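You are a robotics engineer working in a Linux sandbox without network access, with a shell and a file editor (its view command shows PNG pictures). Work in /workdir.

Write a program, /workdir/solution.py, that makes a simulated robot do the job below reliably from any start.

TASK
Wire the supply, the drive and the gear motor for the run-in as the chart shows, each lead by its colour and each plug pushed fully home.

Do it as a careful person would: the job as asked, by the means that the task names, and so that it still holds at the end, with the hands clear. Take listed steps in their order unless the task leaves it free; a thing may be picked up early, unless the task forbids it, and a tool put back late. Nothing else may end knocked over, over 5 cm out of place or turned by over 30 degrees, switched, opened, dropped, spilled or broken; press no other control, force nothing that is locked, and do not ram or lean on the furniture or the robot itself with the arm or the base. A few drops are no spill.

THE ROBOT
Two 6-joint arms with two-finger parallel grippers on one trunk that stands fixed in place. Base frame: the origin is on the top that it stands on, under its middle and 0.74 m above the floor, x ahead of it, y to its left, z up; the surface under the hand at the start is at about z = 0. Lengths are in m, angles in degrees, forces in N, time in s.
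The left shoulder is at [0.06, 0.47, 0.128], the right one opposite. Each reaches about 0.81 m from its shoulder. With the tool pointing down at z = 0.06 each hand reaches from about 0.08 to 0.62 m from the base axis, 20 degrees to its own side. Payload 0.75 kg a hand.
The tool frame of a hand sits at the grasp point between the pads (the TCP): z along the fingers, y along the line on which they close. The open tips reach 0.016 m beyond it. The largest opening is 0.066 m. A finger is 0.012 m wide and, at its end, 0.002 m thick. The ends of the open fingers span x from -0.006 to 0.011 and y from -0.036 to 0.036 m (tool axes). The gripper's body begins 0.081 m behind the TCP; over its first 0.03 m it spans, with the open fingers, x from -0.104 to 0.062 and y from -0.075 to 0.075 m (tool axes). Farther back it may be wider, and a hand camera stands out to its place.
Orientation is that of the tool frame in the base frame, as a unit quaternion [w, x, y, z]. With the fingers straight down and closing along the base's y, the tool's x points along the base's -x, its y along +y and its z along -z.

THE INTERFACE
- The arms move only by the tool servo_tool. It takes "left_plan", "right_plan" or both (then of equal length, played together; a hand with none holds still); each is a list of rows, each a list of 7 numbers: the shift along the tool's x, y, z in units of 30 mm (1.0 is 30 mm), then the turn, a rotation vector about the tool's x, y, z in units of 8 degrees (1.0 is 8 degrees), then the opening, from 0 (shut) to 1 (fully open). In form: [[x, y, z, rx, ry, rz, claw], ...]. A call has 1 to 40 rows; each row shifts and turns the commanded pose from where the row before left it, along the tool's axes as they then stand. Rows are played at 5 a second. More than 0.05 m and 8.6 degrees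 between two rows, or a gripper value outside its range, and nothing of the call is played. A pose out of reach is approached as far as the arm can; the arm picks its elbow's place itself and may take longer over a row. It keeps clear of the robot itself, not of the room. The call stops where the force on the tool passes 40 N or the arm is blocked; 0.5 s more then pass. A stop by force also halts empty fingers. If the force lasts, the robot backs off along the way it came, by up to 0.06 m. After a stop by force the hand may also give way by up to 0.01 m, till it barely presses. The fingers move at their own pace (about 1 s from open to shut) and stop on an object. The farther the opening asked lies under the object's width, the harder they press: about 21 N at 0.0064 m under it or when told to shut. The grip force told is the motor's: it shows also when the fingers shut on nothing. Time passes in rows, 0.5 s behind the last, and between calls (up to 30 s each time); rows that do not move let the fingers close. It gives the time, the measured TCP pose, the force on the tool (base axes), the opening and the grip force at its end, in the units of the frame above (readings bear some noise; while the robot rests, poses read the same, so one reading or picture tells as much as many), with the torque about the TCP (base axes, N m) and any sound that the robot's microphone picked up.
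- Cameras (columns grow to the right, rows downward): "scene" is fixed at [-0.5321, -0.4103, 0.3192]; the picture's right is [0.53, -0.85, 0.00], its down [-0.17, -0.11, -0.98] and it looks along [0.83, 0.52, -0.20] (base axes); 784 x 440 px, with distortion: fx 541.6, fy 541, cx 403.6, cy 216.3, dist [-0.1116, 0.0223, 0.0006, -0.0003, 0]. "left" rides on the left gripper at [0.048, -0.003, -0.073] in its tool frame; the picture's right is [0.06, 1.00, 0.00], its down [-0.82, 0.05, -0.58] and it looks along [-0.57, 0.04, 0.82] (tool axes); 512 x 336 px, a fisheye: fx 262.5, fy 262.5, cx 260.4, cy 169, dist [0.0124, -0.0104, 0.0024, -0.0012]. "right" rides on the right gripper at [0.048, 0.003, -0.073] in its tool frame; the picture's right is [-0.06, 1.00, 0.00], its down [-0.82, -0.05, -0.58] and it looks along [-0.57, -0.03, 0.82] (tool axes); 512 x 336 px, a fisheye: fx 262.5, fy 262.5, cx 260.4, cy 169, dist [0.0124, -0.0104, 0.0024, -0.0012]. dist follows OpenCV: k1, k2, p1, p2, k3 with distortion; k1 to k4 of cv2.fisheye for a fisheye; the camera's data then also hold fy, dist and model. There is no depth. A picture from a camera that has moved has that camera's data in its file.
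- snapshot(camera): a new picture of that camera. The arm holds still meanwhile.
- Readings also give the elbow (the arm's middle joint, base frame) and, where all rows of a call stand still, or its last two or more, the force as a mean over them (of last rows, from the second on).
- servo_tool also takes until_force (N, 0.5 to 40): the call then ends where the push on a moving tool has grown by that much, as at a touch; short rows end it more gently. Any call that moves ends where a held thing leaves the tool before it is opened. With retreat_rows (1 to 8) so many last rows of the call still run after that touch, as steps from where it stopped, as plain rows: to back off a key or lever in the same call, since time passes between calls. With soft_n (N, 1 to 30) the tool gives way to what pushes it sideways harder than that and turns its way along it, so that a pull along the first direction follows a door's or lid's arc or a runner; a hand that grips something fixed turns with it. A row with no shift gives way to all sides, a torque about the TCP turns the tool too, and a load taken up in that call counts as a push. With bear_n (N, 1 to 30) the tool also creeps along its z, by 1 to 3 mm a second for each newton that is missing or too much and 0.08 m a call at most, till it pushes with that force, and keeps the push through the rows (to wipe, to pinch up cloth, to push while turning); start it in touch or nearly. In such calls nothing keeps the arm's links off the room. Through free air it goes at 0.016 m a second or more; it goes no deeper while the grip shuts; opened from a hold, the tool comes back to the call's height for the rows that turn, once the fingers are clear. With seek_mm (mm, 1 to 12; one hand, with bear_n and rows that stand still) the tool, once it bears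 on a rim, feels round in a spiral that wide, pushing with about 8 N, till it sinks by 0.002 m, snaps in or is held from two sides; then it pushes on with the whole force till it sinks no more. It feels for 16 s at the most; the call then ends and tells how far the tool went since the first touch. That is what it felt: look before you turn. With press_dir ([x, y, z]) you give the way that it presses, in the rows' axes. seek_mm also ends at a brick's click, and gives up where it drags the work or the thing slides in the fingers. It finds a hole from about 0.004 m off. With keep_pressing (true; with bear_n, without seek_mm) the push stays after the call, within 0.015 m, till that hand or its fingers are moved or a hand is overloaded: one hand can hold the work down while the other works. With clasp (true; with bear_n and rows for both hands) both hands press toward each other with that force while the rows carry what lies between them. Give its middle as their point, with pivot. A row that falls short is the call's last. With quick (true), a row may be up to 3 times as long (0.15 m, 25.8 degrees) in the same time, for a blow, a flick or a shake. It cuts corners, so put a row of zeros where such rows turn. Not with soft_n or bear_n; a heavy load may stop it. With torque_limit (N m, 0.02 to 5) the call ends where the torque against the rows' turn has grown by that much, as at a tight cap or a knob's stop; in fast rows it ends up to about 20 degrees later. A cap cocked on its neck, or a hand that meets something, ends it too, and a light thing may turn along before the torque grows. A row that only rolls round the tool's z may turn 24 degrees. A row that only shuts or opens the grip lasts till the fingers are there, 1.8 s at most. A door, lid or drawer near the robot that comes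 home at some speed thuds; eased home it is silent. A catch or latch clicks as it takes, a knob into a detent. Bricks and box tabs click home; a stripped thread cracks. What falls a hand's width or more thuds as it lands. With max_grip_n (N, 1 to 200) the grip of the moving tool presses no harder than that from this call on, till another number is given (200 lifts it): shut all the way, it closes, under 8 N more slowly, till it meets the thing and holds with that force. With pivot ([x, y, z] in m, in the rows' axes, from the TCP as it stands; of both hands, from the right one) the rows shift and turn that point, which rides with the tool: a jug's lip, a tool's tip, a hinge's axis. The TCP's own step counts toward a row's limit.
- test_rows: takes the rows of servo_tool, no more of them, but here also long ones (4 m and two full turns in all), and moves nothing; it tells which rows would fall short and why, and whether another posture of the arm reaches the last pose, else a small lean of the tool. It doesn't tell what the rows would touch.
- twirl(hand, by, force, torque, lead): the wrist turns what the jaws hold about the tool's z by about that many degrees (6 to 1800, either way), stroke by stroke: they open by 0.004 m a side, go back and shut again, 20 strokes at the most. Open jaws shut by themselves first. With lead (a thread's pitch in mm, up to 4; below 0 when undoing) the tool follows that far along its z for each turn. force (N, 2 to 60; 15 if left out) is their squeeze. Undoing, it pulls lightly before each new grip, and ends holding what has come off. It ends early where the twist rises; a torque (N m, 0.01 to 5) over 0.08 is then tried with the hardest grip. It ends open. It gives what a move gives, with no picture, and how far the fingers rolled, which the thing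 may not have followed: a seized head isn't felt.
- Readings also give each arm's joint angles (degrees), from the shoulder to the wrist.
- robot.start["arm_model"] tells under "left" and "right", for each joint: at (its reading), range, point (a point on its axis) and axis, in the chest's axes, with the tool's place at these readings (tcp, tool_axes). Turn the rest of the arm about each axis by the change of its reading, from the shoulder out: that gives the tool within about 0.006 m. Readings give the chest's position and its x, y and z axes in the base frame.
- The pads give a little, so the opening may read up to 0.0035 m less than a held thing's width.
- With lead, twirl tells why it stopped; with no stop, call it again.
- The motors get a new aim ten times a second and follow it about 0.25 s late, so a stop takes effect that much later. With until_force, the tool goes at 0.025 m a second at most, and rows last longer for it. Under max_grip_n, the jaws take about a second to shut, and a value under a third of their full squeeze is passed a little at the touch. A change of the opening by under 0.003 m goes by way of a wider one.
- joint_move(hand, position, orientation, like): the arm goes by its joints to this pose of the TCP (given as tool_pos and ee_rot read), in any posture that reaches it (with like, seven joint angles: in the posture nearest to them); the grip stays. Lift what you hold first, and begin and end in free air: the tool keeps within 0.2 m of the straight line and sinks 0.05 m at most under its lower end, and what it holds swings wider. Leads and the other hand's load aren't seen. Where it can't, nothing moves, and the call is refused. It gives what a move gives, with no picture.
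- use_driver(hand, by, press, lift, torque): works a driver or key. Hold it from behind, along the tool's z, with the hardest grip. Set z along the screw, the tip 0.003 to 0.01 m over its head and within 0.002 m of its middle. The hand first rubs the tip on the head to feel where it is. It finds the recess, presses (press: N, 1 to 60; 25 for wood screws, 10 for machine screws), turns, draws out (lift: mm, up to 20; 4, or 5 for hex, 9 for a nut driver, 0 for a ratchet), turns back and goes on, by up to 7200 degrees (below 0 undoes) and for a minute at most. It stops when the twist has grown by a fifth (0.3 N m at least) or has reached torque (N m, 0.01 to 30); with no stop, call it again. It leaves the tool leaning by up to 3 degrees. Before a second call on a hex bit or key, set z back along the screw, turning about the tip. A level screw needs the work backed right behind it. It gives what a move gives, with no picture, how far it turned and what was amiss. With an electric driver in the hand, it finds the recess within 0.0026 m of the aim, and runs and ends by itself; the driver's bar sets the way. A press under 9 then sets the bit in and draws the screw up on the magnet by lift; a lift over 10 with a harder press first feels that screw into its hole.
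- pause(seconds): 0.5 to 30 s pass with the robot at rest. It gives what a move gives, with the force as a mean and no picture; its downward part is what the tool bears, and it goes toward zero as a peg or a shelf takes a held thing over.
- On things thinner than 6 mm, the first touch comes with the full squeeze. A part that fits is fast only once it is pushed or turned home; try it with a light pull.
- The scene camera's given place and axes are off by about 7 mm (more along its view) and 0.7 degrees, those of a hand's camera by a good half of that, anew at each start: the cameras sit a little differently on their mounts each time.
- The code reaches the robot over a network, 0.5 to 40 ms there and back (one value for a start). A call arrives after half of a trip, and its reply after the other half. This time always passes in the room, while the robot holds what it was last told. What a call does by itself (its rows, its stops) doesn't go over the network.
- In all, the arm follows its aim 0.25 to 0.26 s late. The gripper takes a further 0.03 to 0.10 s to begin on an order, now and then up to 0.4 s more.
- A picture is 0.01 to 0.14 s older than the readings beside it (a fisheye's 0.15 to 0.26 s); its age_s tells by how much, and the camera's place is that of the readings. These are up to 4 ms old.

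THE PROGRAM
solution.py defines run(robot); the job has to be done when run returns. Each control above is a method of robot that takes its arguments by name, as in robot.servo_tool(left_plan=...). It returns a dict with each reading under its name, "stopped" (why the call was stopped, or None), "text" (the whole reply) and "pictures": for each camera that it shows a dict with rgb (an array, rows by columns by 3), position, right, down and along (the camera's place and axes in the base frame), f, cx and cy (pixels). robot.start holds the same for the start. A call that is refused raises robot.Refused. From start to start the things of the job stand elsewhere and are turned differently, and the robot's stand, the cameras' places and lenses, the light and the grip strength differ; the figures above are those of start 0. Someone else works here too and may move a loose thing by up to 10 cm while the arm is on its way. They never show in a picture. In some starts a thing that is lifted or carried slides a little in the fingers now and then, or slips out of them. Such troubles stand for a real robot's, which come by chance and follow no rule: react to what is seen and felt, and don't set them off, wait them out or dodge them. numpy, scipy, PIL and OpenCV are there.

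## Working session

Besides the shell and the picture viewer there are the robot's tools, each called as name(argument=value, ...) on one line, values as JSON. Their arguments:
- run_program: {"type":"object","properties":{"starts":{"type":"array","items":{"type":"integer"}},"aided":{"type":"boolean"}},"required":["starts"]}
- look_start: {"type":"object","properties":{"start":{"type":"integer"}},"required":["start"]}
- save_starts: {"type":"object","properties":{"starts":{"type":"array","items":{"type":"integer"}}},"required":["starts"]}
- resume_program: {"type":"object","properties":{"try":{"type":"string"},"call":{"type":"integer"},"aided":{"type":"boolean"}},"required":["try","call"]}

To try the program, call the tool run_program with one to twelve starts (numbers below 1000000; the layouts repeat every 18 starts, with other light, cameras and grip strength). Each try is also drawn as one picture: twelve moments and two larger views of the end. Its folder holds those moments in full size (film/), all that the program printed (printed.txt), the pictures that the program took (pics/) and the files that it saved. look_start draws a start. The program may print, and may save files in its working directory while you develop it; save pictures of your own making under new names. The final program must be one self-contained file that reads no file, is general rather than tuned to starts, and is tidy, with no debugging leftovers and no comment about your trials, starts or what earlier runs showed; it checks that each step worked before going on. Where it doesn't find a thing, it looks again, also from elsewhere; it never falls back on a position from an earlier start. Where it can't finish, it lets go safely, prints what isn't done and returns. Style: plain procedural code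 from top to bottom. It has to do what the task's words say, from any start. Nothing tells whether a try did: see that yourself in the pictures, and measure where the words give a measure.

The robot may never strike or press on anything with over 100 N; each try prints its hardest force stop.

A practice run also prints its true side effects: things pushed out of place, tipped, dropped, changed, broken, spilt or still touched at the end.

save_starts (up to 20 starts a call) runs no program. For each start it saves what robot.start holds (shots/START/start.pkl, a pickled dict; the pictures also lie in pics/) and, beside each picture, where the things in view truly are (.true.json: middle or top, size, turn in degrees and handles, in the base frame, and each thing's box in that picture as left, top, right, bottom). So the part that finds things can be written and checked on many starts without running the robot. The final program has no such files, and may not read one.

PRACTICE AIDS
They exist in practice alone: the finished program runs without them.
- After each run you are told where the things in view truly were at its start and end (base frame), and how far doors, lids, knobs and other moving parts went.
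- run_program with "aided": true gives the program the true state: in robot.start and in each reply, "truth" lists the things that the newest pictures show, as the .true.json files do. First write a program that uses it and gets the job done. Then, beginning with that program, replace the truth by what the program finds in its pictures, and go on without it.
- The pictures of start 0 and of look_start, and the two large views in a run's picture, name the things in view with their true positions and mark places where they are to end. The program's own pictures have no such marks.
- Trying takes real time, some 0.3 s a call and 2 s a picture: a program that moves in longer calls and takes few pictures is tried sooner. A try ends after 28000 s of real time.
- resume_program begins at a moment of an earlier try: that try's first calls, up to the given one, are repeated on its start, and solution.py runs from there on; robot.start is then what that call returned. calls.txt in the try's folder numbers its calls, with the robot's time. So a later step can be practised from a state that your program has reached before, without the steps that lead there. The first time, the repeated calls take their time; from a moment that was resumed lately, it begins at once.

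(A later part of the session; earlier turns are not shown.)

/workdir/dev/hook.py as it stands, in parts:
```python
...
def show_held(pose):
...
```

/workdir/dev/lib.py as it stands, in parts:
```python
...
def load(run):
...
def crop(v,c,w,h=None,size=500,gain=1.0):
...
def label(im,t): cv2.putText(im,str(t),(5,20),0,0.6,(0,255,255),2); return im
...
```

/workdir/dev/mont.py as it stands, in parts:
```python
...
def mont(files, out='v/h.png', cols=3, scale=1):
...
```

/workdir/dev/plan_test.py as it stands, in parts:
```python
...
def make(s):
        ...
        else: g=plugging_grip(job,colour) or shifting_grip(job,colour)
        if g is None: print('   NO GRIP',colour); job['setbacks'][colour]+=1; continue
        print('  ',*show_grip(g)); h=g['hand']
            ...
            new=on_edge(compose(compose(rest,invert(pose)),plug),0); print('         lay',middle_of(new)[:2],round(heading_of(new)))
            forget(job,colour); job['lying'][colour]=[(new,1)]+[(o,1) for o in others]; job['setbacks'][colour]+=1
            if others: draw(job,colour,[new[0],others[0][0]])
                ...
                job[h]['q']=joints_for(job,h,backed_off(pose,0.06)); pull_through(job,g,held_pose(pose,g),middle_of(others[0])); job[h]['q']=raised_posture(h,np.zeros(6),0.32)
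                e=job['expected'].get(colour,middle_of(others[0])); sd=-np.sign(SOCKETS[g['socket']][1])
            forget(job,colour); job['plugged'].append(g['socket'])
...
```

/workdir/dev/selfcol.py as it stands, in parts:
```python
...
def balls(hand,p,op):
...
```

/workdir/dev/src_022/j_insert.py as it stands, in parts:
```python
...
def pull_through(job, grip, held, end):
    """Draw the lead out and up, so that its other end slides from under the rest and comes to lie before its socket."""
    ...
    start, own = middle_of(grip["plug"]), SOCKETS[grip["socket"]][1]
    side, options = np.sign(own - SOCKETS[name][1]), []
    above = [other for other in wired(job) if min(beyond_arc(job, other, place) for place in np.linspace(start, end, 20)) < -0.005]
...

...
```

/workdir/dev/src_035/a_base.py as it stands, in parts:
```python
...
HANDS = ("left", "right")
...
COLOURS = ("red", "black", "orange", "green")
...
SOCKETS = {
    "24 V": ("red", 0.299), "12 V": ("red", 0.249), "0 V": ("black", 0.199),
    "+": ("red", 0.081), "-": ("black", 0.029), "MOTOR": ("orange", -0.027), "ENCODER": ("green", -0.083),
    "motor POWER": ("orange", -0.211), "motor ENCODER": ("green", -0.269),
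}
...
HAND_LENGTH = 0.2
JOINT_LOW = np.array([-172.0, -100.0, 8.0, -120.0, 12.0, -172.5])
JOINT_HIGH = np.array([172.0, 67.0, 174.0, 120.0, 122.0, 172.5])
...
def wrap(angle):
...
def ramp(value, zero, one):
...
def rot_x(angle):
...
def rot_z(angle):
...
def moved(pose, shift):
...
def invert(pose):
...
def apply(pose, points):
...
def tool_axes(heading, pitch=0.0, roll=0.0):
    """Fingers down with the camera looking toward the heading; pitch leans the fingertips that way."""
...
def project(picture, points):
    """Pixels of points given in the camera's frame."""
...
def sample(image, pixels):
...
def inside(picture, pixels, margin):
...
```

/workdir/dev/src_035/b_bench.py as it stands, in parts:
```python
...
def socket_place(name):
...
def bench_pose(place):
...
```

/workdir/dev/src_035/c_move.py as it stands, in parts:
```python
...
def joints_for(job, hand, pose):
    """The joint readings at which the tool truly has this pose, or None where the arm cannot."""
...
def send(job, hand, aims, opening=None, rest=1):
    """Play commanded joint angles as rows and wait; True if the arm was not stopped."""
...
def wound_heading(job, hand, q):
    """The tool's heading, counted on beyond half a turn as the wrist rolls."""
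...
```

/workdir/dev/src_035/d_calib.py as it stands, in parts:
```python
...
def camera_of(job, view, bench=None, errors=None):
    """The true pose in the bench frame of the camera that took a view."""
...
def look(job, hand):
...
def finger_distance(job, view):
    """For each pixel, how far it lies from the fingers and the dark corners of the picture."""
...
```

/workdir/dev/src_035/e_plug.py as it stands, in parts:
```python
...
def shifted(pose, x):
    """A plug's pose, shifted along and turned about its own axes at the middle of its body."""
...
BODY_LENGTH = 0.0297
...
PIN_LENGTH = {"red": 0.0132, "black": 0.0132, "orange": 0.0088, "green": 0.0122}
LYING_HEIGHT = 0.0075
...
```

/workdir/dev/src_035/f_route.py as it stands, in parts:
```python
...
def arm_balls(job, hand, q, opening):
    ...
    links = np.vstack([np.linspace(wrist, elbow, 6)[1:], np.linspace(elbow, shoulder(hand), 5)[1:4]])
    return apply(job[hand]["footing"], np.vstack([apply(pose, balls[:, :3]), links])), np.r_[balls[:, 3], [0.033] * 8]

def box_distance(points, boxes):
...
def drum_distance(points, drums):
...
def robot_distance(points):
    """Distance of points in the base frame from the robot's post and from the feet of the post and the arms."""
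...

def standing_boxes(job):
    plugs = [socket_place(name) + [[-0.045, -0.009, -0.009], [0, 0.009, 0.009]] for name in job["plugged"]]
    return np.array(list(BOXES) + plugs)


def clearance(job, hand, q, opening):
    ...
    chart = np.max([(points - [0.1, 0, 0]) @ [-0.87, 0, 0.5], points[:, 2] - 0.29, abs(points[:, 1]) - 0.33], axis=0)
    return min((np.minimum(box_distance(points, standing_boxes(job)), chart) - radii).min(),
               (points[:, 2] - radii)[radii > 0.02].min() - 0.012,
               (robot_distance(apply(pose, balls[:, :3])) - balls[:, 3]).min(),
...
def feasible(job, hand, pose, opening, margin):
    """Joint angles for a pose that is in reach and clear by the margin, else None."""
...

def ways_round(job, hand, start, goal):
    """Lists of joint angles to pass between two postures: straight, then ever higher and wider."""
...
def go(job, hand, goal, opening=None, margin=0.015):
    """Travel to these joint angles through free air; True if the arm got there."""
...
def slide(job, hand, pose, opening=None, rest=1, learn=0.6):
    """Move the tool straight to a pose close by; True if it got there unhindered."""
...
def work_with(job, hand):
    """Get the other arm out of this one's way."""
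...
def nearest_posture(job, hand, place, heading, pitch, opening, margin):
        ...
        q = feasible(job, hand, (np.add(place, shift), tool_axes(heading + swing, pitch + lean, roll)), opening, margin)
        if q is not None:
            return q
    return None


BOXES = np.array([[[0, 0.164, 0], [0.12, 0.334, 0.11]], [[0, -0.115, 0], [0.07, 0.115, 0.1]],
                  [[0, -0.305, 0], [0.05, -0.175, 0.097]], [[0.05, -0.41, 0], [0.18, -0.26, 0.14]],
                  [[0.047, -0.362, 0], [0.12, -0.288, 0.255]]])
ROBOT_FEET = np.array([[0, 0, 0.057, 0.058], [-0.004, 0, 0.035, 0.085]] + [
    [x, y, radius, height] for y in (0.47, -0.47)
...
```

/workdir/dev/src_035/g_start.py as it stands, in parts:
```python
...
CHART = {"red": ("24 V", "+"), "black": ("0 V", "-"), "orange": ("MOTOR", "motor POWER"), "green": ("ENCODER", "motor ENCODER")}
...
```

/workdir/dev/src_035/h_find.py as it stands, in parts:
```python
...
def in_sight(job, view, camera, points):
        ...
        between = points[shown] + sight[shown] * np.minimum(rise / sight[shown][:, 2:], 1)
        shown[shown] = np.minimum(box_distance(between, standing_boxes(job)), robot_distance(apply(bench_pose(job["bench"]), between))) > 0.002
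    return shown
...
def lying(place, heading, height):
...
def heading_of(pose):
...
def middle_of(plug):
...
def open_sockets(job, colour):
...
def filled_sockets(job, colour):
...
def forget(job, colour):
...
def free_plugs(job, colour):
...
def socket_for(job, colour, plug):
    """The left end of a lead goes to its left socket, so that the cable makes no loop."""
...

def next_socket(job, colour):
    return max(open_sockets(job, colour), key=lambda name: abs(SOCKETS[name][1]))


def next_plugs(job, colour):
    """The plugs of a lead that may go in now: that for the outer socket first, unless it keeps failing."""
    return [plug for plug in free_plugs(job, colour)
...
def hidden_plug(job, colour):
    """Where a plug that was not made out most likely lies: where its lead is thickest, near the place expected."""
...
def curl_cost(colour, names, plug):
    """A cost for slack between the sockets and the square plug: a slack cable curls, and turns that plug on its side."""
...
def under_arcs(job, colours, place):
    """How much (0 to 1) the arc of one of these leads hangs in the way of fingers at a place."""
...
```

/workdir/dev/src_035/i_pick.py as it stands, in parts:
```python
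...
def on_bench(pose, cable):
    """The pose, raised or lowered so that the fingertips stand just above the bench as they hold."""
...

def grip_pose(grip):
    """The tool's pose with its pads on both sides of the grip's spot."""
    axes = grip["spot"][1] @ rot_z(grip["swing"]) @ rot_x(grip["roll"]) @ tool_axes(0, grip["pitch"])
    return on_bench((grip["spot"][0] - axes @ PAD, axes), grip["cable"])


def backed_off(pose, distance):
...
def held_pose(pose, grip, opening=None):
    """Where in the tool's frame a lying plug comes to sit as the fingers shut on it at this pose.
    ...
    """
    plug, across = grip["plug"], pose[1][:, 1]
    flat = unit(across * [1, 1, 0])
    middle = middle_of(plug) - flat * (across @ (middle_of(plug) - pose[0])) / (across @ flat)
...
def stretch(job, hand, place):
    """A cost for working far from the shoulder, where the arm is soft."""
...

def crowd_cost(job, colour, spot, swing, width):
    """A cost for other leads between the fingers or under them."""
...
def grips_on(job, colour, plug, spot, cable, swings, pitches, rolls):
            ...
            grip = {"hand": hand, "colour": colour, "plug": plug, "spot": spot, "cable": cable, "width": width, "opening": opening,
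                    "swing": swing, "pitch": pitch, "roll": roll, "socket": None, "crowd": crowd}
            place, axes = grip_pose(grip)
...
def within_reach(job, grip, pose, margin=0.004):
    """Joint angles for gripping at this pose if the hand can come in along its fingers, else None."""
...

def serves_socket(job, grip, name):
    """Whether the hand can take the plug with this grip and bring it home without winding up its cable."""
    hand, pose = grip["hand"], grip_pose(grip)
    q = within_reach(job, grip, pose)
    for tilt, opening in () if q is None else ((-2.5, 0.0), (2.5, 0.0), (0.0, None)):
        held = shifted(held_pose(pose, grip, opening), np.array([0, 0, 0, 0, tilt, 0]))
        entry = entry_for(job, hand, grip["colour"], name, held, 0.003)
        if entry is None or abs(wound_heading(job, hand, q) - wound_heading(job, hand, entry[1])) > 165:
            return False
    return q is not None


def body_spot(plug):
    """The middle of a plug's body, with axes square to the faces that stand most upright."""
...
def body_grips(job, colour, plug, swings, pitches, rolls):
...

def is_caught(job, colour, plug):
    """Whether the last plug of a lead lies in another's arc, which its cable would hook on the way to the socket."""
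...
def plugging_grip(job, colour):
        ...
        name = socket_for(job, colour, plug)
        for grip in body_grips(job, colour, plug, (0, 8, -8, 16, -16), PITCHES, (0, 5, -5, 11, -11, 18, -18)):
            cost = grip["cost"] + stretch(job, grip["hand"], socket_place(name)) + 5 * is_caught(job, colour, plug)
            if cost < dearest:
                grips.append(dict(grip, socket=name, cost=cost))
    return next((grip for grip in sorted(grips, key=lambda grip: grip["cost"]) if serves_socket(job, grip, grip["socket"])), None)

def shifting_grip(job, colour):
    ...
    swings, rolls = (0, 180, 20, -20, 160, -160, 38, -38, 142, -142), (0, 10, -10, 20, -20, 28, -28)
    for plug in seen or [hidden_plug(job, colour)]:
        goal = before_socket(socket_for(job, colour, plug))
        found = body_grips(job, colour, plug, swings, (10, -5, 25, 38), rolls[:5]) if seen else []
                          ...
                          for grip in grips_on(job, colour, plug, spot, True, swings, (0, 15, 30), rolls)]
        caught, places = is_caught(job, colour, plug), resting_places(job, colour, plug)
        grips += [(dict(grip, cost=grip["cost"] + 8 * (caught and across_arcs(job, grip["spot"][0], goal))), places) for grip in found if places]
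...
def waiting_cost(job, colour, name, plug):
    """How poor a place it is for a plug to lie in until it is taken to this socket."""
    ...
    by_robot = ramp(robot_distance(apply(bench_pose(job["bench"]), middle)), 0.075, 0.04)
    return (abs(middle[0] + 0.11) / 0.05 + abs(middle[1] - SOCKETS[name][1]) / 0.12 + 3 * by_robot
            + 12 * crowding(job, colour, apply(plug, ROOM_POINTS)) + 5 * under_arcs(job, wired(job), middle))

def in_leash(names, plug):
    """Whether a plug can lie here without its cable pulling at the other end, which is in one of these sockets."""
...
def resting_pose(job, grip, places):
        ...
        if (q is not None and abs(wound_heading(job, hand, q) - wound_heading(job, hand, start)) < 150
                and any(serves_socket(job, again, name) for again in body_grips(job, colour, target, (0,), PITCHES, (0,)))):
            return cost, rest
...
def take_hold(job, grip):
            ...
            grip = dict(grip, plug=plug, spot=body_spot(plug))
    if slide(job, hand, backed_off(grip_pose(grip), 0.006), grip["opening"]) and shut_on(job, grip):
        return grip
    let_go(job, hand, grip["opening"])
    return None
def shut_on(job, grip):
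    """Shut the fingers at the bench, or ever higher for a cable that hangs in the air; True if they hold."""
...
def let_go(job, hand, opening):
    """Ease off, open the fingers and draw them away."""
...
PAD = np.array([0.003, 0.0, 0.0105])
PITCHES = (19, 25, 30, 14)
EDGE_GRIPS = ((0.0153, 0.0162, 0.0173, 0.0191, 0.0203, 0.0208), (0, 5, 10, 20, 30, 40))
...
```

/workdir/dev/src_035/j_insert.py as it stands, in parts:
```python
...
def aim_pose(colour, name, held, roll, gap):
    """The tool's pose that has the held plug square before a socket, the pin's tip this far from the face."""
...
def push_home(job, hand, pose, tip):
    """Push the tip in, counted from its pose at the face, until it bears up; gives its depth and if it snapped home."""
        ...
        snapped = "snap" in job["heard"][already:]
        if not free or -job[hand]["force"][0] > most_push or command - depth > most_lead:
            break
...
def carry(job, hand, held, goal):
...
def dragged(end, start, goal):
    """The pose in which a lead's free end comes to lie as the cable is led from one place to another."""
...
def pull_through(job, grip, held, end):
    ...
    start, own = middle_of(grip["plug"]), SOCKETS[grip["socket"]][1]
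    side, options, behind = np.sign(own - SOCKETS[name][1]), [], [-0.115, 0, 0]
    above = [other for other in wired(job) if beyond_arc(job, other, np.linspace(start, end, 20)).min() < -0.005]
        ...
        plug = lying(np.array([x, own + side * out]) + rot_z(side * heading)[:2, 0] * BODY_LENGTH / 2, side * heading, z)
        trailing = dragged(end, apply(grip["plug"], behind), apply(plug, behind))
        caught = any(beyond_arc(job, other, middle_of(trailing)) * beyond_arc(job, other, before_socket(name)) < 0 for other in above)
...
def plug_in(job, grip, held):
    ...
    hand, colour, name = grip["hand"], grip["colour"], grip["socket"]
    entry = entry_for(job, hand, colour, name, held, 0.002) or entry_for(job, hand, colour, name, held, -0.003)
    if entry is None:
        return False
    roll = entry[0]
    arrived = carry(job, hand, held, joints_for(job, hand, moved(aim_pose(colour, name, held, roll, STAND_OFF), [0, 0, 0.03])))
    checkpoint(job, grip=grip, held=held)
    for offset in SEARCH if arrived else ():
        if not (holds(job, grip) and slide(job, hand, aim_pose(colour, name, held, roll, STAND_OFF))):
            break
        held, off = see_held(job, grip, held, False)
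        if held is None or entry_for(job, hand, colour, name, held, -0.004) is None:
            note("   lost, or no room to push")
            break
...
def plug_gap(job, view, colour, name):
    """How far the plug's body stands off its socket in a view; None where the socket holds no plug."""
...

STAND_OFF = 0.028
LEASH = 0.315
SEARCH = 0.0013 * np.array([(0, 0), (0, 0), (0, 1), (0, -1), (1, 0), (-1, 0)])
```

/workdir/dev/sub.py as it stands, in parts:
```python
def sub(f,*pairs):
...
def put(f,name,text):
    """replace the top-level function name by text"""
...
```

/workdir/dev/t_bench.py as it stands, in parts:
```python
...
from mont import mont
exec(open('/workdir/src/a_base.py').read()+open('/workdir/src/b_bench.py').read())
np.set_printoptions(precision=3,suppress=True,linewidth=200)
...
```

View /workdir/v/h.png

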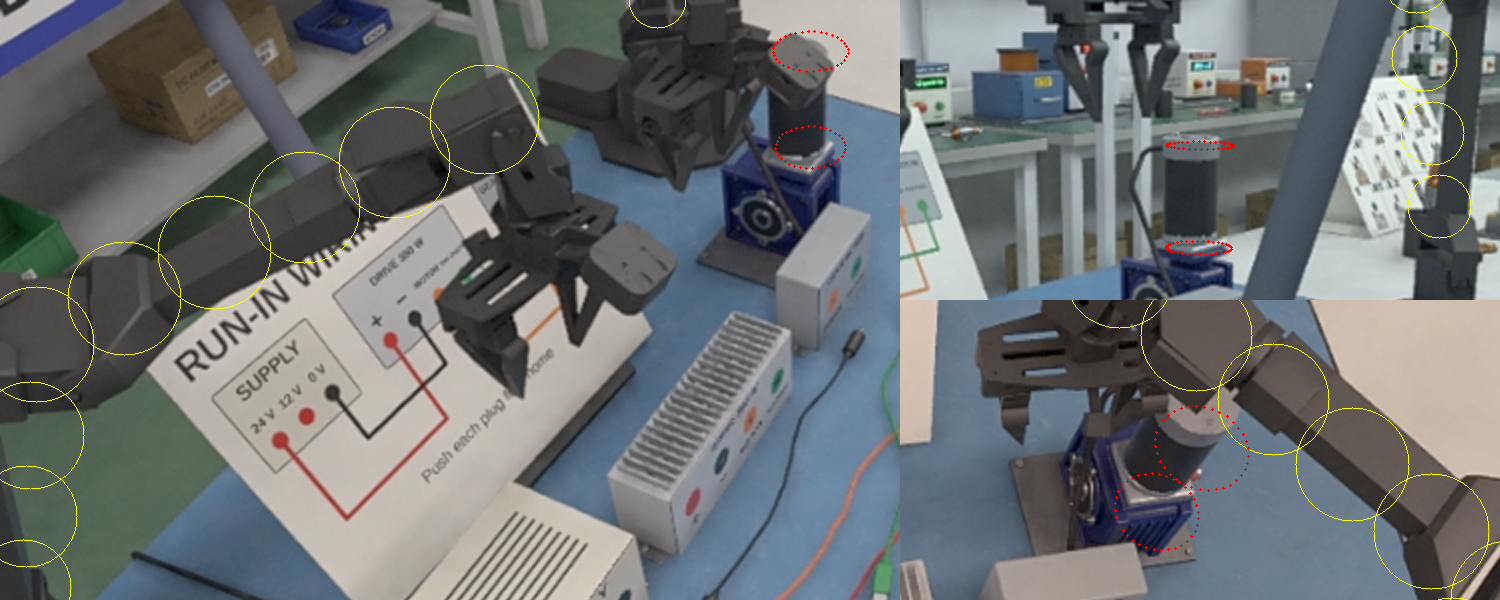

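```bash
cd /workdir; export OMP_NUM_THREADS=1; cat > /tmp/o12.py <<'E'
import sys; sys.path.insert(0,'/workdir/dev')
from lib import *
cx,cy,r,top=eval(sys.argv[1]); ims=[]
for run in ('035_start10','035_start14','035_start12'):
    job,V,C=load(run); 
    for v in V:
        cam=camera_of(job,v); p=apply(invert(cam),np.array([[cx,cy,0.14],[cx,cy,top]]))
        px=project(v,p)
        if inside(v,px[0],15) and p[0,2]>0.02 and sample(finger_distance(job,v),px[:1])[0]>5:
            im,dots=crop(v,px[0]*0.6+0.4*np.clip(px[1],0,[512,336]),100,size=380,gain=1.6)
            for z in (0.14,0.2,top):
                a=np.radians(np.arange(0,360,10)); dots(project(v,apply(invert(cam),np.c_[cx+r*np.cos(a),cy+r*np.sin(a),z+0*a])),(0,255,255))
            ims.append((inside(v,px[1],0),label(im,'%s %d'%(run[-2:],v['n']))))
print(len(ims),sum(i[0] for i in ims)); ims=[i[1] for i in sorted(ims,key=lambda i:-int(i[0]))]
mont(ims[:8],cols=4)
E
python3 /tmp/o12.py "0.098,-0.322,0.03,0.26"
```

```text
19 0
```

View /workdir/v/h.png

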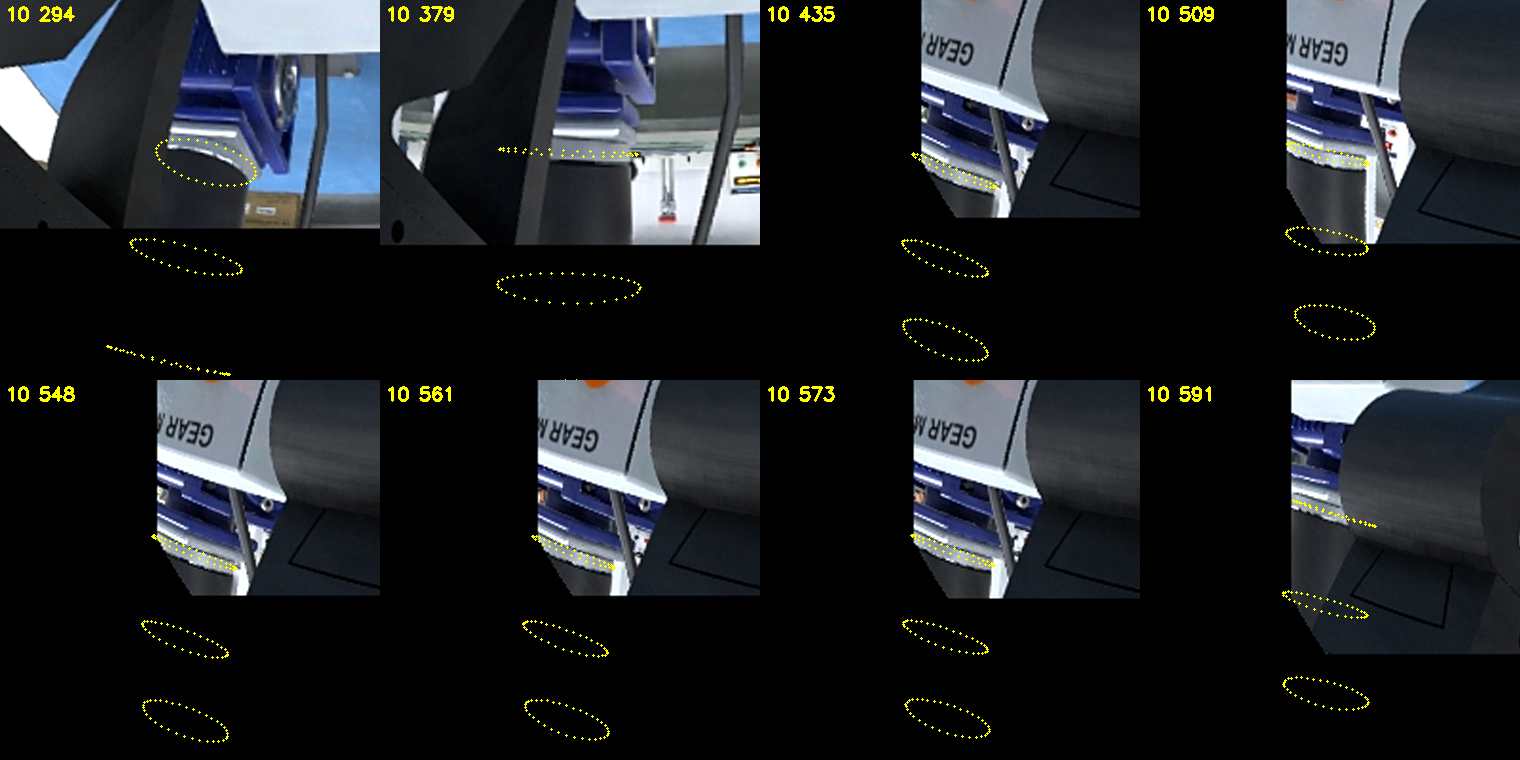

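```bash
cd /workdir; export OMP_NUM_THREADS=1; cat > /tmp/e1.py <<'E'
import sys; sys.path.insert(0,'/workdir/dev')
from sub import *
sub('src/a_base.py','JOINT_LOW = np.array([-172.0, -100.0, 8.0,','JOINT_LOW = np.array([-172.0, -100.0, 20.0,')
sub('src/f_route.py',
'np.r_[balls[:, 3], [0.033] * 8]','np.r_[balls[:, 3], LINK_RADII]',
'''def standing_boxes(job):
    plugs = [socket_place(name) + [[-0.045, -0.009, -0.009], [0, 0.009, 0.009]] for name in job["plugged"]]
    return np.array(list(BOXES) + plugs)
''','''def device_distance(job, points):
    """Distance of points in the bench frame from the devices and from the plugs that are in."""
    plugs = [socket_place(name) + [[-0.045, -0.009, -0.009], [0, 0.009, 0.009]] for name in job["plugged"]]
    return np.minimum(box_distance(points, np.array(list(BOXES) + plugs)), drum_distance(points, MOTOR_DRUM))
''',
'''    return min((np.minimum(box_distance(points, standing_boxes(job)), chart) - radii).min(),
''','''    return min((device_distance(job, points) - radii).min(), (chart - radii)[:-3].min(),
''',
'''[[0.05, -0.41, 0], [0.18, -0.26, 0.14]],
                  [[0.047, -0.362, 0], [0.12, -0.288, 0.255]]])
''','''[[0.05, -0.41, 0], [0.18, -0.26, 0.14]]])
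MOTOR_DRUM = np.array([[0.098, -0.322, 0.031, 0.262]])
LINK_RADII = (0.03, 0.025, 0.025, 0.03, 0.035, 0.027, 0.027, 0.027)
''',
'''        if q is not None:
            return q
    return None


BOXES''','''        if q is not None and softness(q) < 2.5:
            return q
    return None


BOXES''',
'''def ways_round(''','''def softness(q):
    """A cost for an elbow that is nearly straight."""
    return 3 * ramp(q[2], 65, 30)


def ways_round(''')
sub('src/h_find.py','np.minimum(box_distance(between, standing_boxes(job)), robot_distance(apply(bench_pose(job["bench"]), between))) > 0.002',
'np.minimum(device_distance(job, between), robot_distance(apply(bench_pose(job["bench"]), between))) > 0.002')
put('src/j_insert.py','entry_for','''
def entry_for(job, grip, held, margin):
    """The best roll, stand-off and lift with which the hand can bring the held plug home, or None.

    The wrist may not turn so far from where it took the plug that it winds up the cable.
    """
    hand, colour, name, best = grip["hand"], grip["colour"], grip["socket"], (np.inf, None)
    for roll, (stand_off, lift) in itertools.product((0,) if colour == "green" else ENTRY_ROLLS, STAND_OFFS):
        cost = abs(roll) / 20 + (STAND_OFFS[0][0] - stand_off) / 0.006
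        home = aim_pose(colour, name, held, roll, -PIN_LENGTH[colour])
        q = feasible(job, hand, home, 0.024, margin) if cost < best[0] else None
        if q is not None and abs(wound_heading(job, hand, q) - grip["wound"]) < grip["most turn"]:
            before = aim_pose(colour, name, held, roll, stand_off)
            joints = [q] + [feasible(job, hand, moved(before, [0, 0, rise]), 0.024, margin) for rise in (0, lift)]
            if all(each is not None for each in joints) and np.ptp(joints, axis=0).max() < 40:
                best = min(best, (cost + softness(joints[1]), (roll, stand_off, lift)), key=lambda option: option[0])
    return best[1]
''')
sub('src/j_insert.py',
'''    entry = entry_for(job, hand, colour, name, held, 0.002) or entry_for(job, hand, colour, name, held, -0.003)
    if entry is None:
        return False
    roll = entry[0]
    arrived = carry(job, hand, held, joints_for(job, hand, moved(aim_pose(colour, name, held, roll, STAND_OFF), [0, 0, 0.03])))
''','''    entry = entry_for(job, grip, held, 0.002) or entry_for(job, grip, held, -0.003)
    if entry is None:
        return False
    roll, stand_off, lift = entry
    arrived = carry(job, hand, held, joints_for(job, hand, moved(aim_pose(colour, name, held, roll, stand_off), [0, 0, lift])))
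''',
'aim_pose(colour, name, held, roll, STAND_OFF))):','aim_pose(colour, name, held, roll, stand_off))):',
'''        if held is None or entry_for(job, hand, colour, name, held, -0.004) is None:
''','''        if held is None or feasible(job, hand, aim_pose(colour, name, held, roll, -PIN_LENGTH[colour]), 0.024, -0.004) is None:
''',
'STAND_OFF = 0.028\n','STAND_OFFS = ((0.028, 0.03), (0.018, 0.025), (0.012, 0.01))\nENTRY_ROLLS = (0, 10, -10, 20, -20, 30, -30, 40, -40, 48, -48)\n')
put('src/j_insert.py','confirm','''
def checking_grips(job, colour, name):
    """Ways for a hand to hover over a socket, ready to press its plug: the hand, the plug's pose in it and its roll."""
    plug, without = lying(np.zeros(2), 0, LYING_HEIGHT), dict(job, plugged=[other for other in job["plugged"] if other != name])
    hands = sorted(HANDS, key=lambda each: stretch(job, each, socket_place(name)) + 0.8 * (each != job["working"]))
    for hand, pitch in itertools.product(hands, (27, 18, 10)):
        grip = {"hand": hand, "colour": colour, "socket": name, "plug": plug, "spot": body_spot(plug), "cable": False,
                "swing": 0, "pitch": pitch, "roll": 0, "wound": 0, "most turn": np.inf}
        held = held_pose(grip_pose(grip), grip)
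        entry = entry_for(without, grip, held, 0.0)
        for back in () if entry is None else (0.05, 0.04, 0.06):
            home = aim_pose(colour, name, held, entry[0], -PIN_LENGTH[colour])
            above = feasible(job, hand, backed_off(home, back), 0.034, 0.002)
            if above is not None:
                yield hand, held, entry[0], above


def confirm(job, colour, name):
    """Look at a socket, and press its plug home if it stands off; True if the plug is in."""
    pressed = False
    for hand, held, roll, above in itertools.islice(checking_grips(job, colour, name), 3):
        work_with(job, hand)
        if not go(job, hand, above, 0.034, 0.008):
            continue
        gap = plug_gap(job, look(job, hand), colour, name)
        if gap is not None and gap < (0.003 if pressed else 0.0013):
            return True
        if gap is not None:
            at_face, pressed = aim_pose(colour, name, held, roll, 0), True
            pose = moved(at_face, [PIN_LENGTH[colour] - gap, 0, 0])
            if slide(job, hand, backed_off(pose, 0.006)) and slide(job, hand, pose):
                send(job, hand, [], 0.0, rest=5)
                push_home(job, hand, at_face, apply(held, [PIN_LENGTH[colour], 0, 0]))
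            let_go(job, hand, 0.026)
    return False
''')
put('src/i_pick.py','serves_socket','''
def serves_socket(job, grip, name):
    """Whether the hand can take the plug with this grip and bring it home, even if it tilts a little in the fingers."""
    pose = grip_pose(grip)
    q = within_reach(job, grip, pose)
    if q is None:
        return False
    grip = dict(grip, socket=name, wound=wound_heading(job, grip["hand"], q))
    return all(entry_for(job, grip, shifted(held_pose(pose, grip, opening), np.array([0, 0, 0, 0, tilt, 0])), 0.003)
               for tilt, opening in ((-2.5, 0.0), (2.5, 0.0), (0.0, None)))
''')
sub('src/j_insert.py',' < grip["most turn"]:',' < grip.get("most turn", 165):')
sub('src/i_pick.py','''and shut_on(job, grip):
        return grip
''','''and shut_on(job, grip):
        return dict(grip, wound=wound_heading(job, hand, job[hand]["q"]))
''','(0, 8, -8, 16, -16), PITCHES','(0, 8, -8, 16, -16, 27, -27), PITCHES')
E
python3 /tmp/e1.py; cat > /tmp/f13.py <<'E'
import sys; sys.path.insert(0,'/workdir/dev')
from plan_test import *
job=make(11)
for name in SOCKETS:
  if name=='12 V': continue
  colour=SOCKETS[name][0]
  h='right' if SOCKETS[name][1]>0 else 'left'
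  print(name,h)
  for pitch,back in ((25,0),(19,0),(14,0),(10,0),(10,0.004),(6,0.004)):
    plug=lying(np.zeros(2),0,LYING_HEIGHT)
    g={"hand":h,"socket":name,"colour":colour,"plug":plug,"spot":(middle_of(plug)-[back,0,0],plug[1]),"cable":False,"swing":0,"pitch":pitch,"roll":0,"wound":0,"most turn":999}
    held=held_pose(grip_pose(g),g); out=[]
    for tilt in (-2.5,0,2.5):
        hh=shifted(held,np.array([0,0,0,0,tilt,0])); e=entry_for(job,g,hh,0.003)
        q=e and joints_for(job,h,aim_pose(colour,name,hh,e[0],0))
        out.append('%-32s'%(str(e)+(' %d %d'%(q[2],q[5]) if e else '')))
    print('   p%2d b%d'%(pitch,back*1000),*out)
  print('   check',[(a,round(show_held(b)[1][1]),c,int(d[2])) for a,b,c,d in checking_grips(job,colour,name)][:4])
E
python3 /tmp/f13.py
```

```text
24 V right
   p25 b0 (0, 0.028, 0.03) 76 -160         (0, 0.028, 0.03) 74 -160         (0, 0.028, 0.03) 71 -160        
   p19 b0 (0, 0.028, 0.03) 82 -159         (0, 0.028, 0.03) 80 -159         (0, 0.028, 0.03) 77 -160        
   p14 b0 (0, 0.028, 0.03) 87 -158         (0, 0.028, 0.03) 84 -159         (0, 0.028, 0.03) 82 -159        
   p10 b0 None                             None                             (0, 0.028, 0.03) 86 -158        
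   p10 b4 (0, 0.028, 0.03) 89 -157         (0, 0.028, 0.03) 87 -158         (0, 0.028, 0.03) 85 -158        
   p 6 b4 None                             None                             (0, 0.028, 0.03) 89 -157        
   check [('right', 27, 0, 64), ('right', 27, 0, 67), ('right', 27, 0, 61), ('right', 18, 0, 75)]
0 V right
   p25 b0 (-20, 0.028, 0.03) 73 -165       (-20, 0.028, 0.03) 70 -165       (-20, 0.028, 0.03) 67 -164      
   p19 b0 (-10, 0.028, 0.03) 73 -156       (-10, 0.028, 0.03) 70 -156       (-20, 0.028, 0.03) 74 -165      
   p14 b0 (0, 0.028, 0.03) 71 -147         (0, 0.028, 0.03) 69 -148         (-10, 0.028, 0.03) 73 -156      
   p10 b0 None                             None                             (0, 0.028, 0.03) 70 -148        
   p10 b4 (0, 0.028, 0.03) 74 -147         (0, 0.028, 0.03) 72 -147         (0, 0.028, 0.03) 69 -148        
   p 6 b4 None                             (20, 0.028, 0.03) 60 -137        (0, 0.028, 0.03) 73 -147        
   check [('right', 27, -20, 63), ('right', 27, -20, 65), ('right', 27, -20, 60), ('right', 18, -10, 67)]
+ right
   p25 b0 (-30, 0.028, 0.03) 57 -160       (-30, 0.028, 0.03) 53 -159       (-30, 0.028, 0.03) 49 -158      
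   p19 b0 (-30, 0.028, 0.03) 65 -160       (-30, 0.028, 0.03) 61 -160       (-30, 0.028, 0.03) 58 -160      
   p14 b0 (-30, 0.028, 0.03) 71 -161       (-30, 0.028, 0.03) 68 -161       (-30, 0.028, 0.03) 65 -160      
   p10 b0 None                             None                             (-30, 0.028, 0.03) 69 -161      
   p10 b4 (-30, 0.028, 0.03) 74 -160       (-30, 0.028, 0.03) 71 -160       (-30, 0.028, 0.03) 68 -160      
   p 6 b4 None                             (-30, 0.028, 0.03) 75 -160       (-30, 0.028, 0.03) 73 -160      
   check [('right', 27, -40, 58), ('right', 27, -40, 59), ('right', 27, -40, 57), ('right', 18, -30, 64)]
- right
   p25 b0 (-40, 0.028, 0.03) 51 -163       (-40, 0.018, 0.025) 47 -162      (-40, 0.018, 0.025) 41 -161     
   p19 b0 (-40, 0.028, 0.03) 60 -165       (-40, 0.028, 0.03) 57 -164       (-40, 0.028, 0.03) 53 -163      
   p14 b0 (-40, 0.028, 0.03) 67 -166       (-40, 0.028, 0.03) 64 -165       (-40, 0.028, 0.03) 60 -165      
   p10 b0 None                             None                             (-40, 0.028, 0.03) 66 -166      
   p10 b4 (-40, 0.028, 0.03) 70 -166       (-40, 0.028, 0.03) 67 -166       (-40, 0.028, 0.03) 64 -165      
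   p 6 b4 None                             None                             (-40, 0.028, 0.03) 69 -166      
   check [('right', 27, -40, 44), ('right', 27, -40, 46), ('right', 27, -40, 43), ('right', 18, -40, 62)]
MOTOR left
   p25 b0 None                             None                             None                            
   p19 b0 None                             None                             None                            
   p14 b0 (10, 0.012, 0.01) 35 -137        None                             None                            
   p10 b0 None                             None                             None                            
   p10 b4 (30, 0.018, 0.025) 66 -155       (10, 0.012, 0.01) 36 -137        None                            
   p 6 b4 None                             (10, 0.018, 0.025) 43 -136       (30, 0.012, 0.01) 65 -155       
   check [('right', 18, -48, 56), ('right', 18, -48, 56), ('right', 18, -48, 57), ('right', 10, -48, 69)]
ENCODER left
   p25 b0 None                             None                             None                            
   p19 b0 None                             None                             None                            
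   p14 b0 None                             None                             None                            
   p10 b0 None                             None                             None                            
   p10 b4 (0, 0.012, 0.01) 47 -137         None                             None                            
   p 6 b4 None                             (0, 0.018, 0.025) 50 -137        None                            
   check [('left', 10, 0, 38), ('left', 10, 0, 41), ('left', 10, 0, 34)]
motor POWER left
   p25 b0 (10, 0.028, 0.03) 73 -159        (20, 0.028, 0.03) 75 -168        (20, 0.018, 0.025) 72 -168      
   p19 b0 (0, 0.028, 0.03) 73 -151         (0, 0.028, 0.03) 70 -152         (10, 0.028, 0.03) 74 -159       
   p14 b0 (0, 0.028, 0.03) 78 -150         (0, 0.028, 0.03) 75 -151         (0, 0.028, 0.03) 73 -151        
   p10 b0 None                             None                             (0, 0.028, 0.03) 77 -150        
   p10 b4 (0, 0.028, 0.03) 80 -149         (0, 0.028, 0.03) 78 -150         (0, 0.028, 0.03) 76 -151        
   p 6 b4 None                             (0, 0.028, 0.03) 82 -149         (0, 0.028, 0.03) 79 -149        
   check [('left', 27, 20, 67), ('left', 27, 20, 69), ('left', 27, 20, 64), ('left', 18, 0, 64)]
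motor ENCODER left
   p25 b0 (0, 0.028, 0.03) 75 -158         (0, 0.028, 0.03) 72 -158         (0, 0.018, 0.025) 70 -158       
   p19 b0 (0, 0.028, 0.03) 80 -157         (0, 0.028, 0.03) 78 -158         (0, 0.028, 0.03) 76 -158        
   p14 b0 (0, 0.028, 0.03) 85 -156         (0, 0.028, 0.03) 83 -157         (0, 0.028, 0.03) 80 -157        
   p10 b0 None                             None                             (0, 0.028, 0.03) 84 -157        
   p10 b4 (0, 0.028, 0.03) 88 -156         (0, 0.028, 0.03) 86 -156         (0, 0.028, 0.03) 83 -157        
   p 6 b4 None                             (0, 0.028, 0.03) 89 -155         (0, 0.028, 0.03) 87 -156        
   check [('left', 27, 0, 62), ('left', 27, 0, 65), ('left', 27, 0, 59), ('left', 18, 0, 73)]
```

```bash
cd /workdir; export OMP_NUM_THREADS=1; cat > /tmp/e2.py <<'E'
import sys; sys.path.insert(0,'/workdir/dev')
from sub import *
put('src/i_pick.py','grip_pose','''
def grip_pose(grip):
    """The tool's pose with its pads on both sides of the grip's spot, or a little behind it."""
    axes = grip["spot"][1] @ rot_z(grip["swing"]) @ rot_x(grip["roll"]) @ tool_axes(0, grip["pitch"])
    return on_bench((apply(grip["spot"], [-grip["back"], 0, 0]) - axes @ PAD, axes), grip["cable"])
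''')
sub('src/i_pick.py','"swing": swing, "pitch": pitch, "roll": roll, "socket": None,','"swing": swing, "pitch": pitch, "roll": roll, "back": 0.0, "socket": None,',
'''def is_caught(''','''def pushing_grips(job, colour, plug, name, swings, rolls):
    """Grips for taking a plug to this socket.  An upright hand holds it farther back, to stay clear of the face."""
    return [dict(grip, socket=name, back=0.009 * ramp(grip["pitch"], 14, 2), cost=grip["cost"] + ramp(grip["pitch"], 14, 2))
            for grip in body_grips(job, colour, plug, swings, PITCHES, rolls)]


def is_caught(''',
'''        for grip in body_grips(job, colour, plug, (0, 8, -8, 16, -16, 27, -27), PITCHES, (0, 5, -5, 11, -11, 18, -18)):
''','''        for grip in pushing_grips(job, colour, plug, name, (0, 8, -8, 16, -16, 27, -27), (0, 5, -5, 11, -11, 18, -18)):
''','grips.append(dict(grip, socket=name, cost=cost))','grips.append(dict(grip, cost=cost))',
'if serves_socket(job, grip, grip["socket"])), None)','if serves_socket(job, grip)), None)',
'serves_socket(job, again, name) for again in body_grips(job, colour, target, (0,), PITCHES, (0,))','serves_socket(job, again) for again in pushing_grips(job, colour, target, name, (0,), (0,))',
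'def serves_socket(job, grip, name):','def serves_socket(job, grip):','dict(grip, socket=name, wound=','dict(grip, wound=',
'PITCHES = (19, 25, 30, 14)','PITCHES = (19, 25, 30, 14, 8, 2)')
sub('src/j_insert.py','(27, 18, 10)','(27, 18, 8, 2)','"roll": 0, "wound": 0,','"roll": 0, "back": 0.009 * ramp(pitch, 14, 2), "wound": 0,')
E
python3 /tmp/e2.py; sed -i 's/for pitch,back in .*:/for pitch,back in ((19,0),(14,0),(8,0.0045),(5,0.007),(2,0.009),(-2,0.011)):/; s/"swing":0,/"back":0,"swing":0,/; s/if name==.12 V.: continue/if abs(SOCKETS[name][1])>0.09: continue/' /tmp/f13.py; python3 /tmp/f13.py; timeout 500 python3 dev/plan_test.py "[11]"
```

```text
+ right
   p19 b0 (-30, 0.028, 0.03) 65 -160       (-30, 0.028, 0.03) 61 -160       (-30, 0.028, 0.03) 58 -160      
   p14 b0 (-30, 0.028, 0.03) 71 -161       (-30, 0.028, 0.03) 68 -161       (-30, 0.028, 0.03) 65 -160      
   p 8 b4 (-20, 0.028, 0.03) 67 -149       (-30, 0.028, 0.03) 73 -160       (-30, 0.028, 0.03) 70 -160      
   p 5 b7 (-20, 0.028, 0.03) 70 -148       (-30, 0.028, 0.03) 76 -160       (-30, 0.028, 0.03) 73 -160      
   p 2 b9 (0, 0.028, 0.03) 50 -134         (-20, 0.028, 0.03) 70 -148       (-30, 0.028, 0.03) 76 -160      
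   p-2 b11 None                             (0, 0.028, 0.03) 51 -133         (-20, 0.028, 0.03) 71 -147      
   check [('right', 27, -40, 58), ('right', 27, -40, 59), ('right', 27, -40, 57), ('right', 18, -30, 64)]
- right
   p19 b0 (-40, 0.028, 0.03) 60 -165       (-40, 0.028, 0.03) 57 -164       (-40, 0.028, 0.03) 53 -163      
   p14 b0 (-40, 0.028, 0.03) 67 -166       (-40, 0.028, 0.03) 64 -165       (-40, 0.028, 0.03) 60 -165      
   p 8 b4 (-10, 0.012, 0.01) 35 -135       (-40, 0.028, 0.03) 70 -166       (-40, 0.028, 0.03) 67 -166      
   p 5 b7 (-10, 0.012, 0.01) 39 -134       (-40, 0.028, 0.03) 72 -166       (-40, 0.028, 0.03) 69 -166      
   p 2 b9 None                             (-40, 0.028, 0.03) 75 -166       (-40, 0.028, 0.03) 72 -166      
   p-2 b11 None                             None                             (-40, 0.028, 0.03) 76 -166      
   check [('right', 27, -40, 44), ('right', 27, -40, 46), ('right', 27, -40, 43), ('right', 18, -40, 62)]
MOTOR left
   p19 b0 None                             None                             None                            
   p14 b0 (10, 0.012, 0.01) 35 -137        None                             None                            
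   p 8 b4 (10, 0.018, 0.025) 44 -136       (20, 0.018, 0.025) 55 -144       None                            
   p 5 b7 (10, 0.028, 0.03) 48 -136        (30, 0.018, 0.025) 68 -154       (30, 0.012, 0.01) 65 -155       
   p 2 b9 None                             (30, 0.028, 0.03) 71 -154        (30, 0.018, 0.025) 68 -154      
   p-2 b11 None                             (0, 0.012, 0.01) 34 -131         (30, 0.028, 0.03) 72 -153       
   check [('right', 18, -48, 56), ('right', 18, -48, 56), ('right', 18, -48, 57), ('right', 2, -30, 57)]
ENCODER left
   p19 b0 None                             None                             None                            
   p14 b0 None                             None                             None                            
   p 8 b4 (0, 0.018, 0.025) 50 -137        (0, 0.012, 0.01) 46 -137         None                            
   p 5 b7 (0, 0.028, 0.03) 53 -136         (0, 0.018, 0.025) 50 -137        (0, 0.012, 0.01) 46 -137        
   p 2 b9 (0, 0.028, 0.03) 56 -135         (0, 0.028, 0.03) 53 -136         (0, 0.018, 0.025) 50 -137       
   p-2 b11 None                             (0, 0.028, 0.03) 58 -135         (0, 0.028, 0.03) 55 -136        
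   check [('left', 8, 0, 40), ('left', 8, 0, 43), ('left', 8, 0, 37), ('left', 2, 0, 50)]
--- layout 11
   right red 24 V body [-0.129  0.243] 79 s/p/r 0 19 5 open 0.031 cost 1.1
         pull [-0.129  0.243] to [-0.07   0.319  0.24 ] 78 end [-0.198 -0.109] -> [-0.139  0.085] -110
   right red + body [-0.139  0.085] -85 s/p/r 0 19 -5 open 0.031 cost 2.9
   left orange motor POWER body [-0.134 -0.178] -99 s/p/r 0 30 -18 open 0.031 cost 3.2
         pull [-0.134 -0.178] to [-0.1   -0.371  0.09 ] -78 end [-0.089  0.173] -> [-0.106 -0.032] 86
   NO GRIP orange
   NO GRIP orange
   NO GRIP orange
   NO GRIP orange
   NO GRIP orange
   NO GRIP orange
   left green None body [-0.065 -0.278] -75 s/p/r 180 10 -10 open 0.031 cost 1.4
         lay [-0.1  -0.27] 0
   left green motor ENCODER body [-0.1  -0.27] 0 s/p/r 0 8 0 open 0.031 cost 1.6
         pull [-0.1  -0.27] to [-0.1   -0.269  0.09 ] 0 end [-0.176  0.057] -> [-0.182 -0.028] 86
   NO GRIP green
   NO GRIP green
   NO GRIP green
   NO GRIP green
   NO GRIP green
   NO GRIP green
   NO GRIP green
   NO GRIP green
   NO GRIP green
```

```bash
cd /workdir; export OMP_NUM_THREADS=1; grep -n '"force"' src/*.py | cut -c1-140; cat > /tmp/e3.py <<'E'
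import sys; sys.path.insert(0,'/workdir/dev')
from sub import *
put('src/i_pick.py','pushing_grips','''
def rear_hold(pitch):
    """How far behind its middle an upright hand holds a plug, to stay clear of the face."""
    return 0.009 * ramp(abs(pitch), 14, 5)


def pushing_grips(job, colour, plug, name, swings, rolls):
    """Grips for taking a plug to this socket.  With the hand turned round, its camera barely sees the socket."""
    facing = body_grips(job, colour, plug, swings, (19, 25, 30, 14, 9, 5), rolls)
    turned = body_grips(job, colour, plug, np.add(swings, 180), (-27, -21), rolls)
    return [dict(grip, socket=name, back=rear_hold(grip["pitch"]), cost=grip["cost"] + rear_hold(grip["pitch"]) / 0.02 + extra)
            for grips, extra in ((facing, 0.0), (turned, 2.2)) for grip in grips]
''')
sub('src/i_pick.py','PITCHES = (19, 25, 30, 14, 8, 2)\n','',
'''    plug, across = grip["plug"], pose[1][:, 1]
''','''    plug, across = grip["plug"], pose[1][:, 1] * np.sign(np.cos(np.radians(grip["swing"])))
''',
'''def crowd_cost(''','''def remoteness(job, place):
    """A cost for a place on the bench that an upright hand can hardly reach."""
    return 5 * max(0, min(stretch(job, hand, place) for hand in HANDS) - 1.0)


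def crowd_cost(''',
'''+ 3 * by_robot
''','''+ 3 * by_robot + remoteness(job, middle)
''')
sub('src/j_insert.py','(27, 18, 8, 2)','(27, 18, 9, 5)','0.009 * ramp(pitch, 14, 2)','rear_hold(pitch)',
'-job[hand]["force"][0] > most_push','-job[hand]["footing"][1][0] @ job[hand]["force"] > most_push',
'''(0,) if colour == "green" else ENTRY_ROLLS, STAND_OFFS):''','''(0,) if colour == "green" else ENTRY_ROLLS, STAND_OFFS[int(grip["pitch"] < 0):]):''')
put('src/h_find.py','next_socket','''
def next_socket(job, colour):
    """The outer socket comes first, unless the square plug would then have to wait out of reach or with a slack cable."""
    names = sorted(open_sockets(job, colour), key=lambda name: abs(SOCKETS[name][1]))
    return names[0 if colour == "green" and remoteness(job, socket_place(names[0]) - [0.11, 0, 0]) > 0 else -1]
''')
put('src/i_pick.py','resting_places','''
def towed_plug(job, colour, plug):
    """The lead's other plug, if that one is to go in next but lies too far off; moving this one can draw it near."""
    return next((other for other in next_plugs(job, colour) if np.linalg.norm(other[0] - plug[0]) > 0.1
                 and remoteness(job, other[0]) > remoteness(job, plug[0])), None)


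def resting_places(job, colour, plug):
    """Poses in the open to which a plug could be moved, with their costs; the best come first."""
    name, anchors, towed = socket_for(job, colour, plug), filled_sockets(job, colour), towed_plug(job, colour, plug)
    others, places = [other for other in COLOURS if other != colour], []
    for x, y, heading in itertools.product((-0.08, -0.1, -0.12, -0.14, -0.16), np.arange(-0.48, 0.49, 0.03), range(-90, 91, 30)):
        target = lying(np.array([x, y]) + rot_z(heading)[:2, 0] * BODY_LENGTH / 2, heading, LYING_HEIGHT)
        way = np.linalg.norm(middle_of(target) - middle_of(plug))
        if way > 0.025 and in_leash(anchors, target) and (towed or abs(y) < 0.31):
            cost = (waiting_cost(job, colour, name, target) + curl_cost(colour, anchors, target) + way / 0.1
                    + abs(wrap(heading - heading_of(plug))) / 50 + abs(heading) / 150 + 3 * under_arcs(job, others, (x, y)))
            if towed:
                trailing = dragged(middle_of(towed), apply(plug, BEHIND), apply(target, BEHIND))
                cost += 2 * waiting_cost(job, colour, socket_for(job, colour, towed), trailing)
            places.append((cost, target))
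    return sorted(places, key=lambda place: place[0])
''')
sub('src/i_pick.py','''    for plug in seen or [hidden_plug(job, colour)]:
''','''    seen = [plug for plug in free_plugs(job, colour) if towed_plug(job, colour, plug)] or seen
    for plug in seen or [hidden_plug(job, colour)]:
''')
sub('src/j_insert.py','''side, options, behind = np.sign(own - SOCKETS[name][1]), [], [-0.115, 0, 0]''','side, options = np.sign(own - SOCKETS[name][1]), []',
'apply(grip["plug"], behind), apply(plug, behind)','apply(grip["plug"], BEHIND), apply(plug, BEHIND)','LEASH = 0.315\n','LEASH = 0.315\nBEHIND = np.array([-0.115, 0.0, 0.0])\n')
sub('dev/plan_test.py','''            forget(job,colour); job['lying'][colour]=[(new,1)]''','''            if towed_plug(job,colour,g['plug']): others=[dragged(middle_of(others[0]),apply(g['plug'],BEHIND),apply(new,BEHIND))]; print('         towed',middle_of(others[0])[:2],round(heading_of(others[0])))
            forget(job,colour); job['lying'][colour]=[(new,1)]''',"sd=-np.sign(SOCKETS[g['socket']][1])","sd=np.sign(sum(SOCKETS[n][1] for n in CHART[colour])/2-SOCKETS[g['socket']][1])",
"print('   NO GRIP',colour); job['setbacks'][colour]+=1","print('   NO GRIP',colour); job['setbacks'][colour]+=7")
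E
python3 /tmp/e3.py; time timeout 500 python3 dev/plan_test.py "[11]"
```

```text
src/c_move.py:13:        job[hand]["force"] = np.array(reply.get(hand + "_mean force", reply[hand + "_wrist_force"]), float)
src/i_pick.py:355:        note("neck", job[hand]["opening"], job[hand]["force"])
src/j_insert.py:90:        note("   push", round(command * 1000), ((apply(tool(job, hand), tip) - apply(pose, tip)) * 1000).round(1), job[ha
src/j_insert.py:93:        if not free or -job[hand]["force"][0] > most_push or command - depth > most_lead:
--- layout 11
   right red 24 V body [-0.129  0.243] 79 s/p/r 0 19 5 open 0.031 cost 1.1
         pull [-0.129  0.243] to [-0.07   0.439  0.265] 78 end [-0.198 -0.109] -> [-0.118  0.234] -104
   right red + body [-0.118  0.234] -85 s/p/r 0 19 0 open 0.031 cost 1.8
   left orange motor POWER body [-0.134 -0.178] -99 s/p/r 0 30 -18 open 0.031 cost 3.2
         pull [-0.134 -0.178] to [-0.07  -0.371  0.215] -78 end [-0.089  0.173] -> [-0.095 -0.103] 91
   left orange None body [-0.095 -0.103] 85 s/p/r 142 10 -10 open 0.042 cost 4.3
         lay [-0.12 -0.3 ] 90
   left orange MOTOR body [-0.12 -0.3 ] 90 s/p/r 0 5 0 open 0.031 cost 3.0
   right black None body [-0.05   0.156] 93 s/p/r 0 10 -10 open 0.031 cost 1.3
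         lay [-0.08  0.24] 60
   right black 0 V body [-0.08  0.24] 60 s/p/r 180 -21 0 open 0.031 cost 4.3
         pull [-0.08  0.24] to [-0.1    0.359  0.14 ] 78 end [-0.029 -0.201] -> [-0.087  0.041] -81
   right black None body [-0.087  0.041] -85 s/p/r 0 38 10 open 0.031 cost 3.7
         lay [-0.14  0.3 ] -90
   right black - body [-0.14  0.3 ] -90 s/p/r 0 9 0 open 0.031 cost 2.9
   left green None body [-0.065 -0.278] -75 s/p/r 180 10 -10 open 0.031 cost 1.4
         lay [-0.08 -0.42] 60
         towed [-0.136 -0.252] 91
   left green None body [-0.08 -0.42] 60 s/p/r 0 10 0 open 0.031 cost 0.0
         lay [-0.1  -0.39] 60
         towed [-0.136 -0.252] 86
   left green None body [-0.1  -0.39] 60 s/p/r 0 10 0 open 0.031 cost 0.3
         lay [-0.1  -0.36] 60
         towed [-0.136 -0.252] 86
   left green None body [-0.1  -0.36] 60 s/p/r 0 10 0 open 0.031 cost 0.3
         lay [-0.1  -0.33] 60
         towed [-0.136 -0.252] 85
   NO GRIP green
   left green motor ENCODER body [-0.1  -0.33] 60 s/p/r 0 19 0 open 0.031 cost 0.4
         pull [-0.1  -0.33] to [-0.1   -0.329  0.09 ] 0 end [-0.136 -0.252] -> [-0.136 -0.252] 50
   NO GRIP green
real	3m45.879s
user	3m42.350s
sys	0m0.345s
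```

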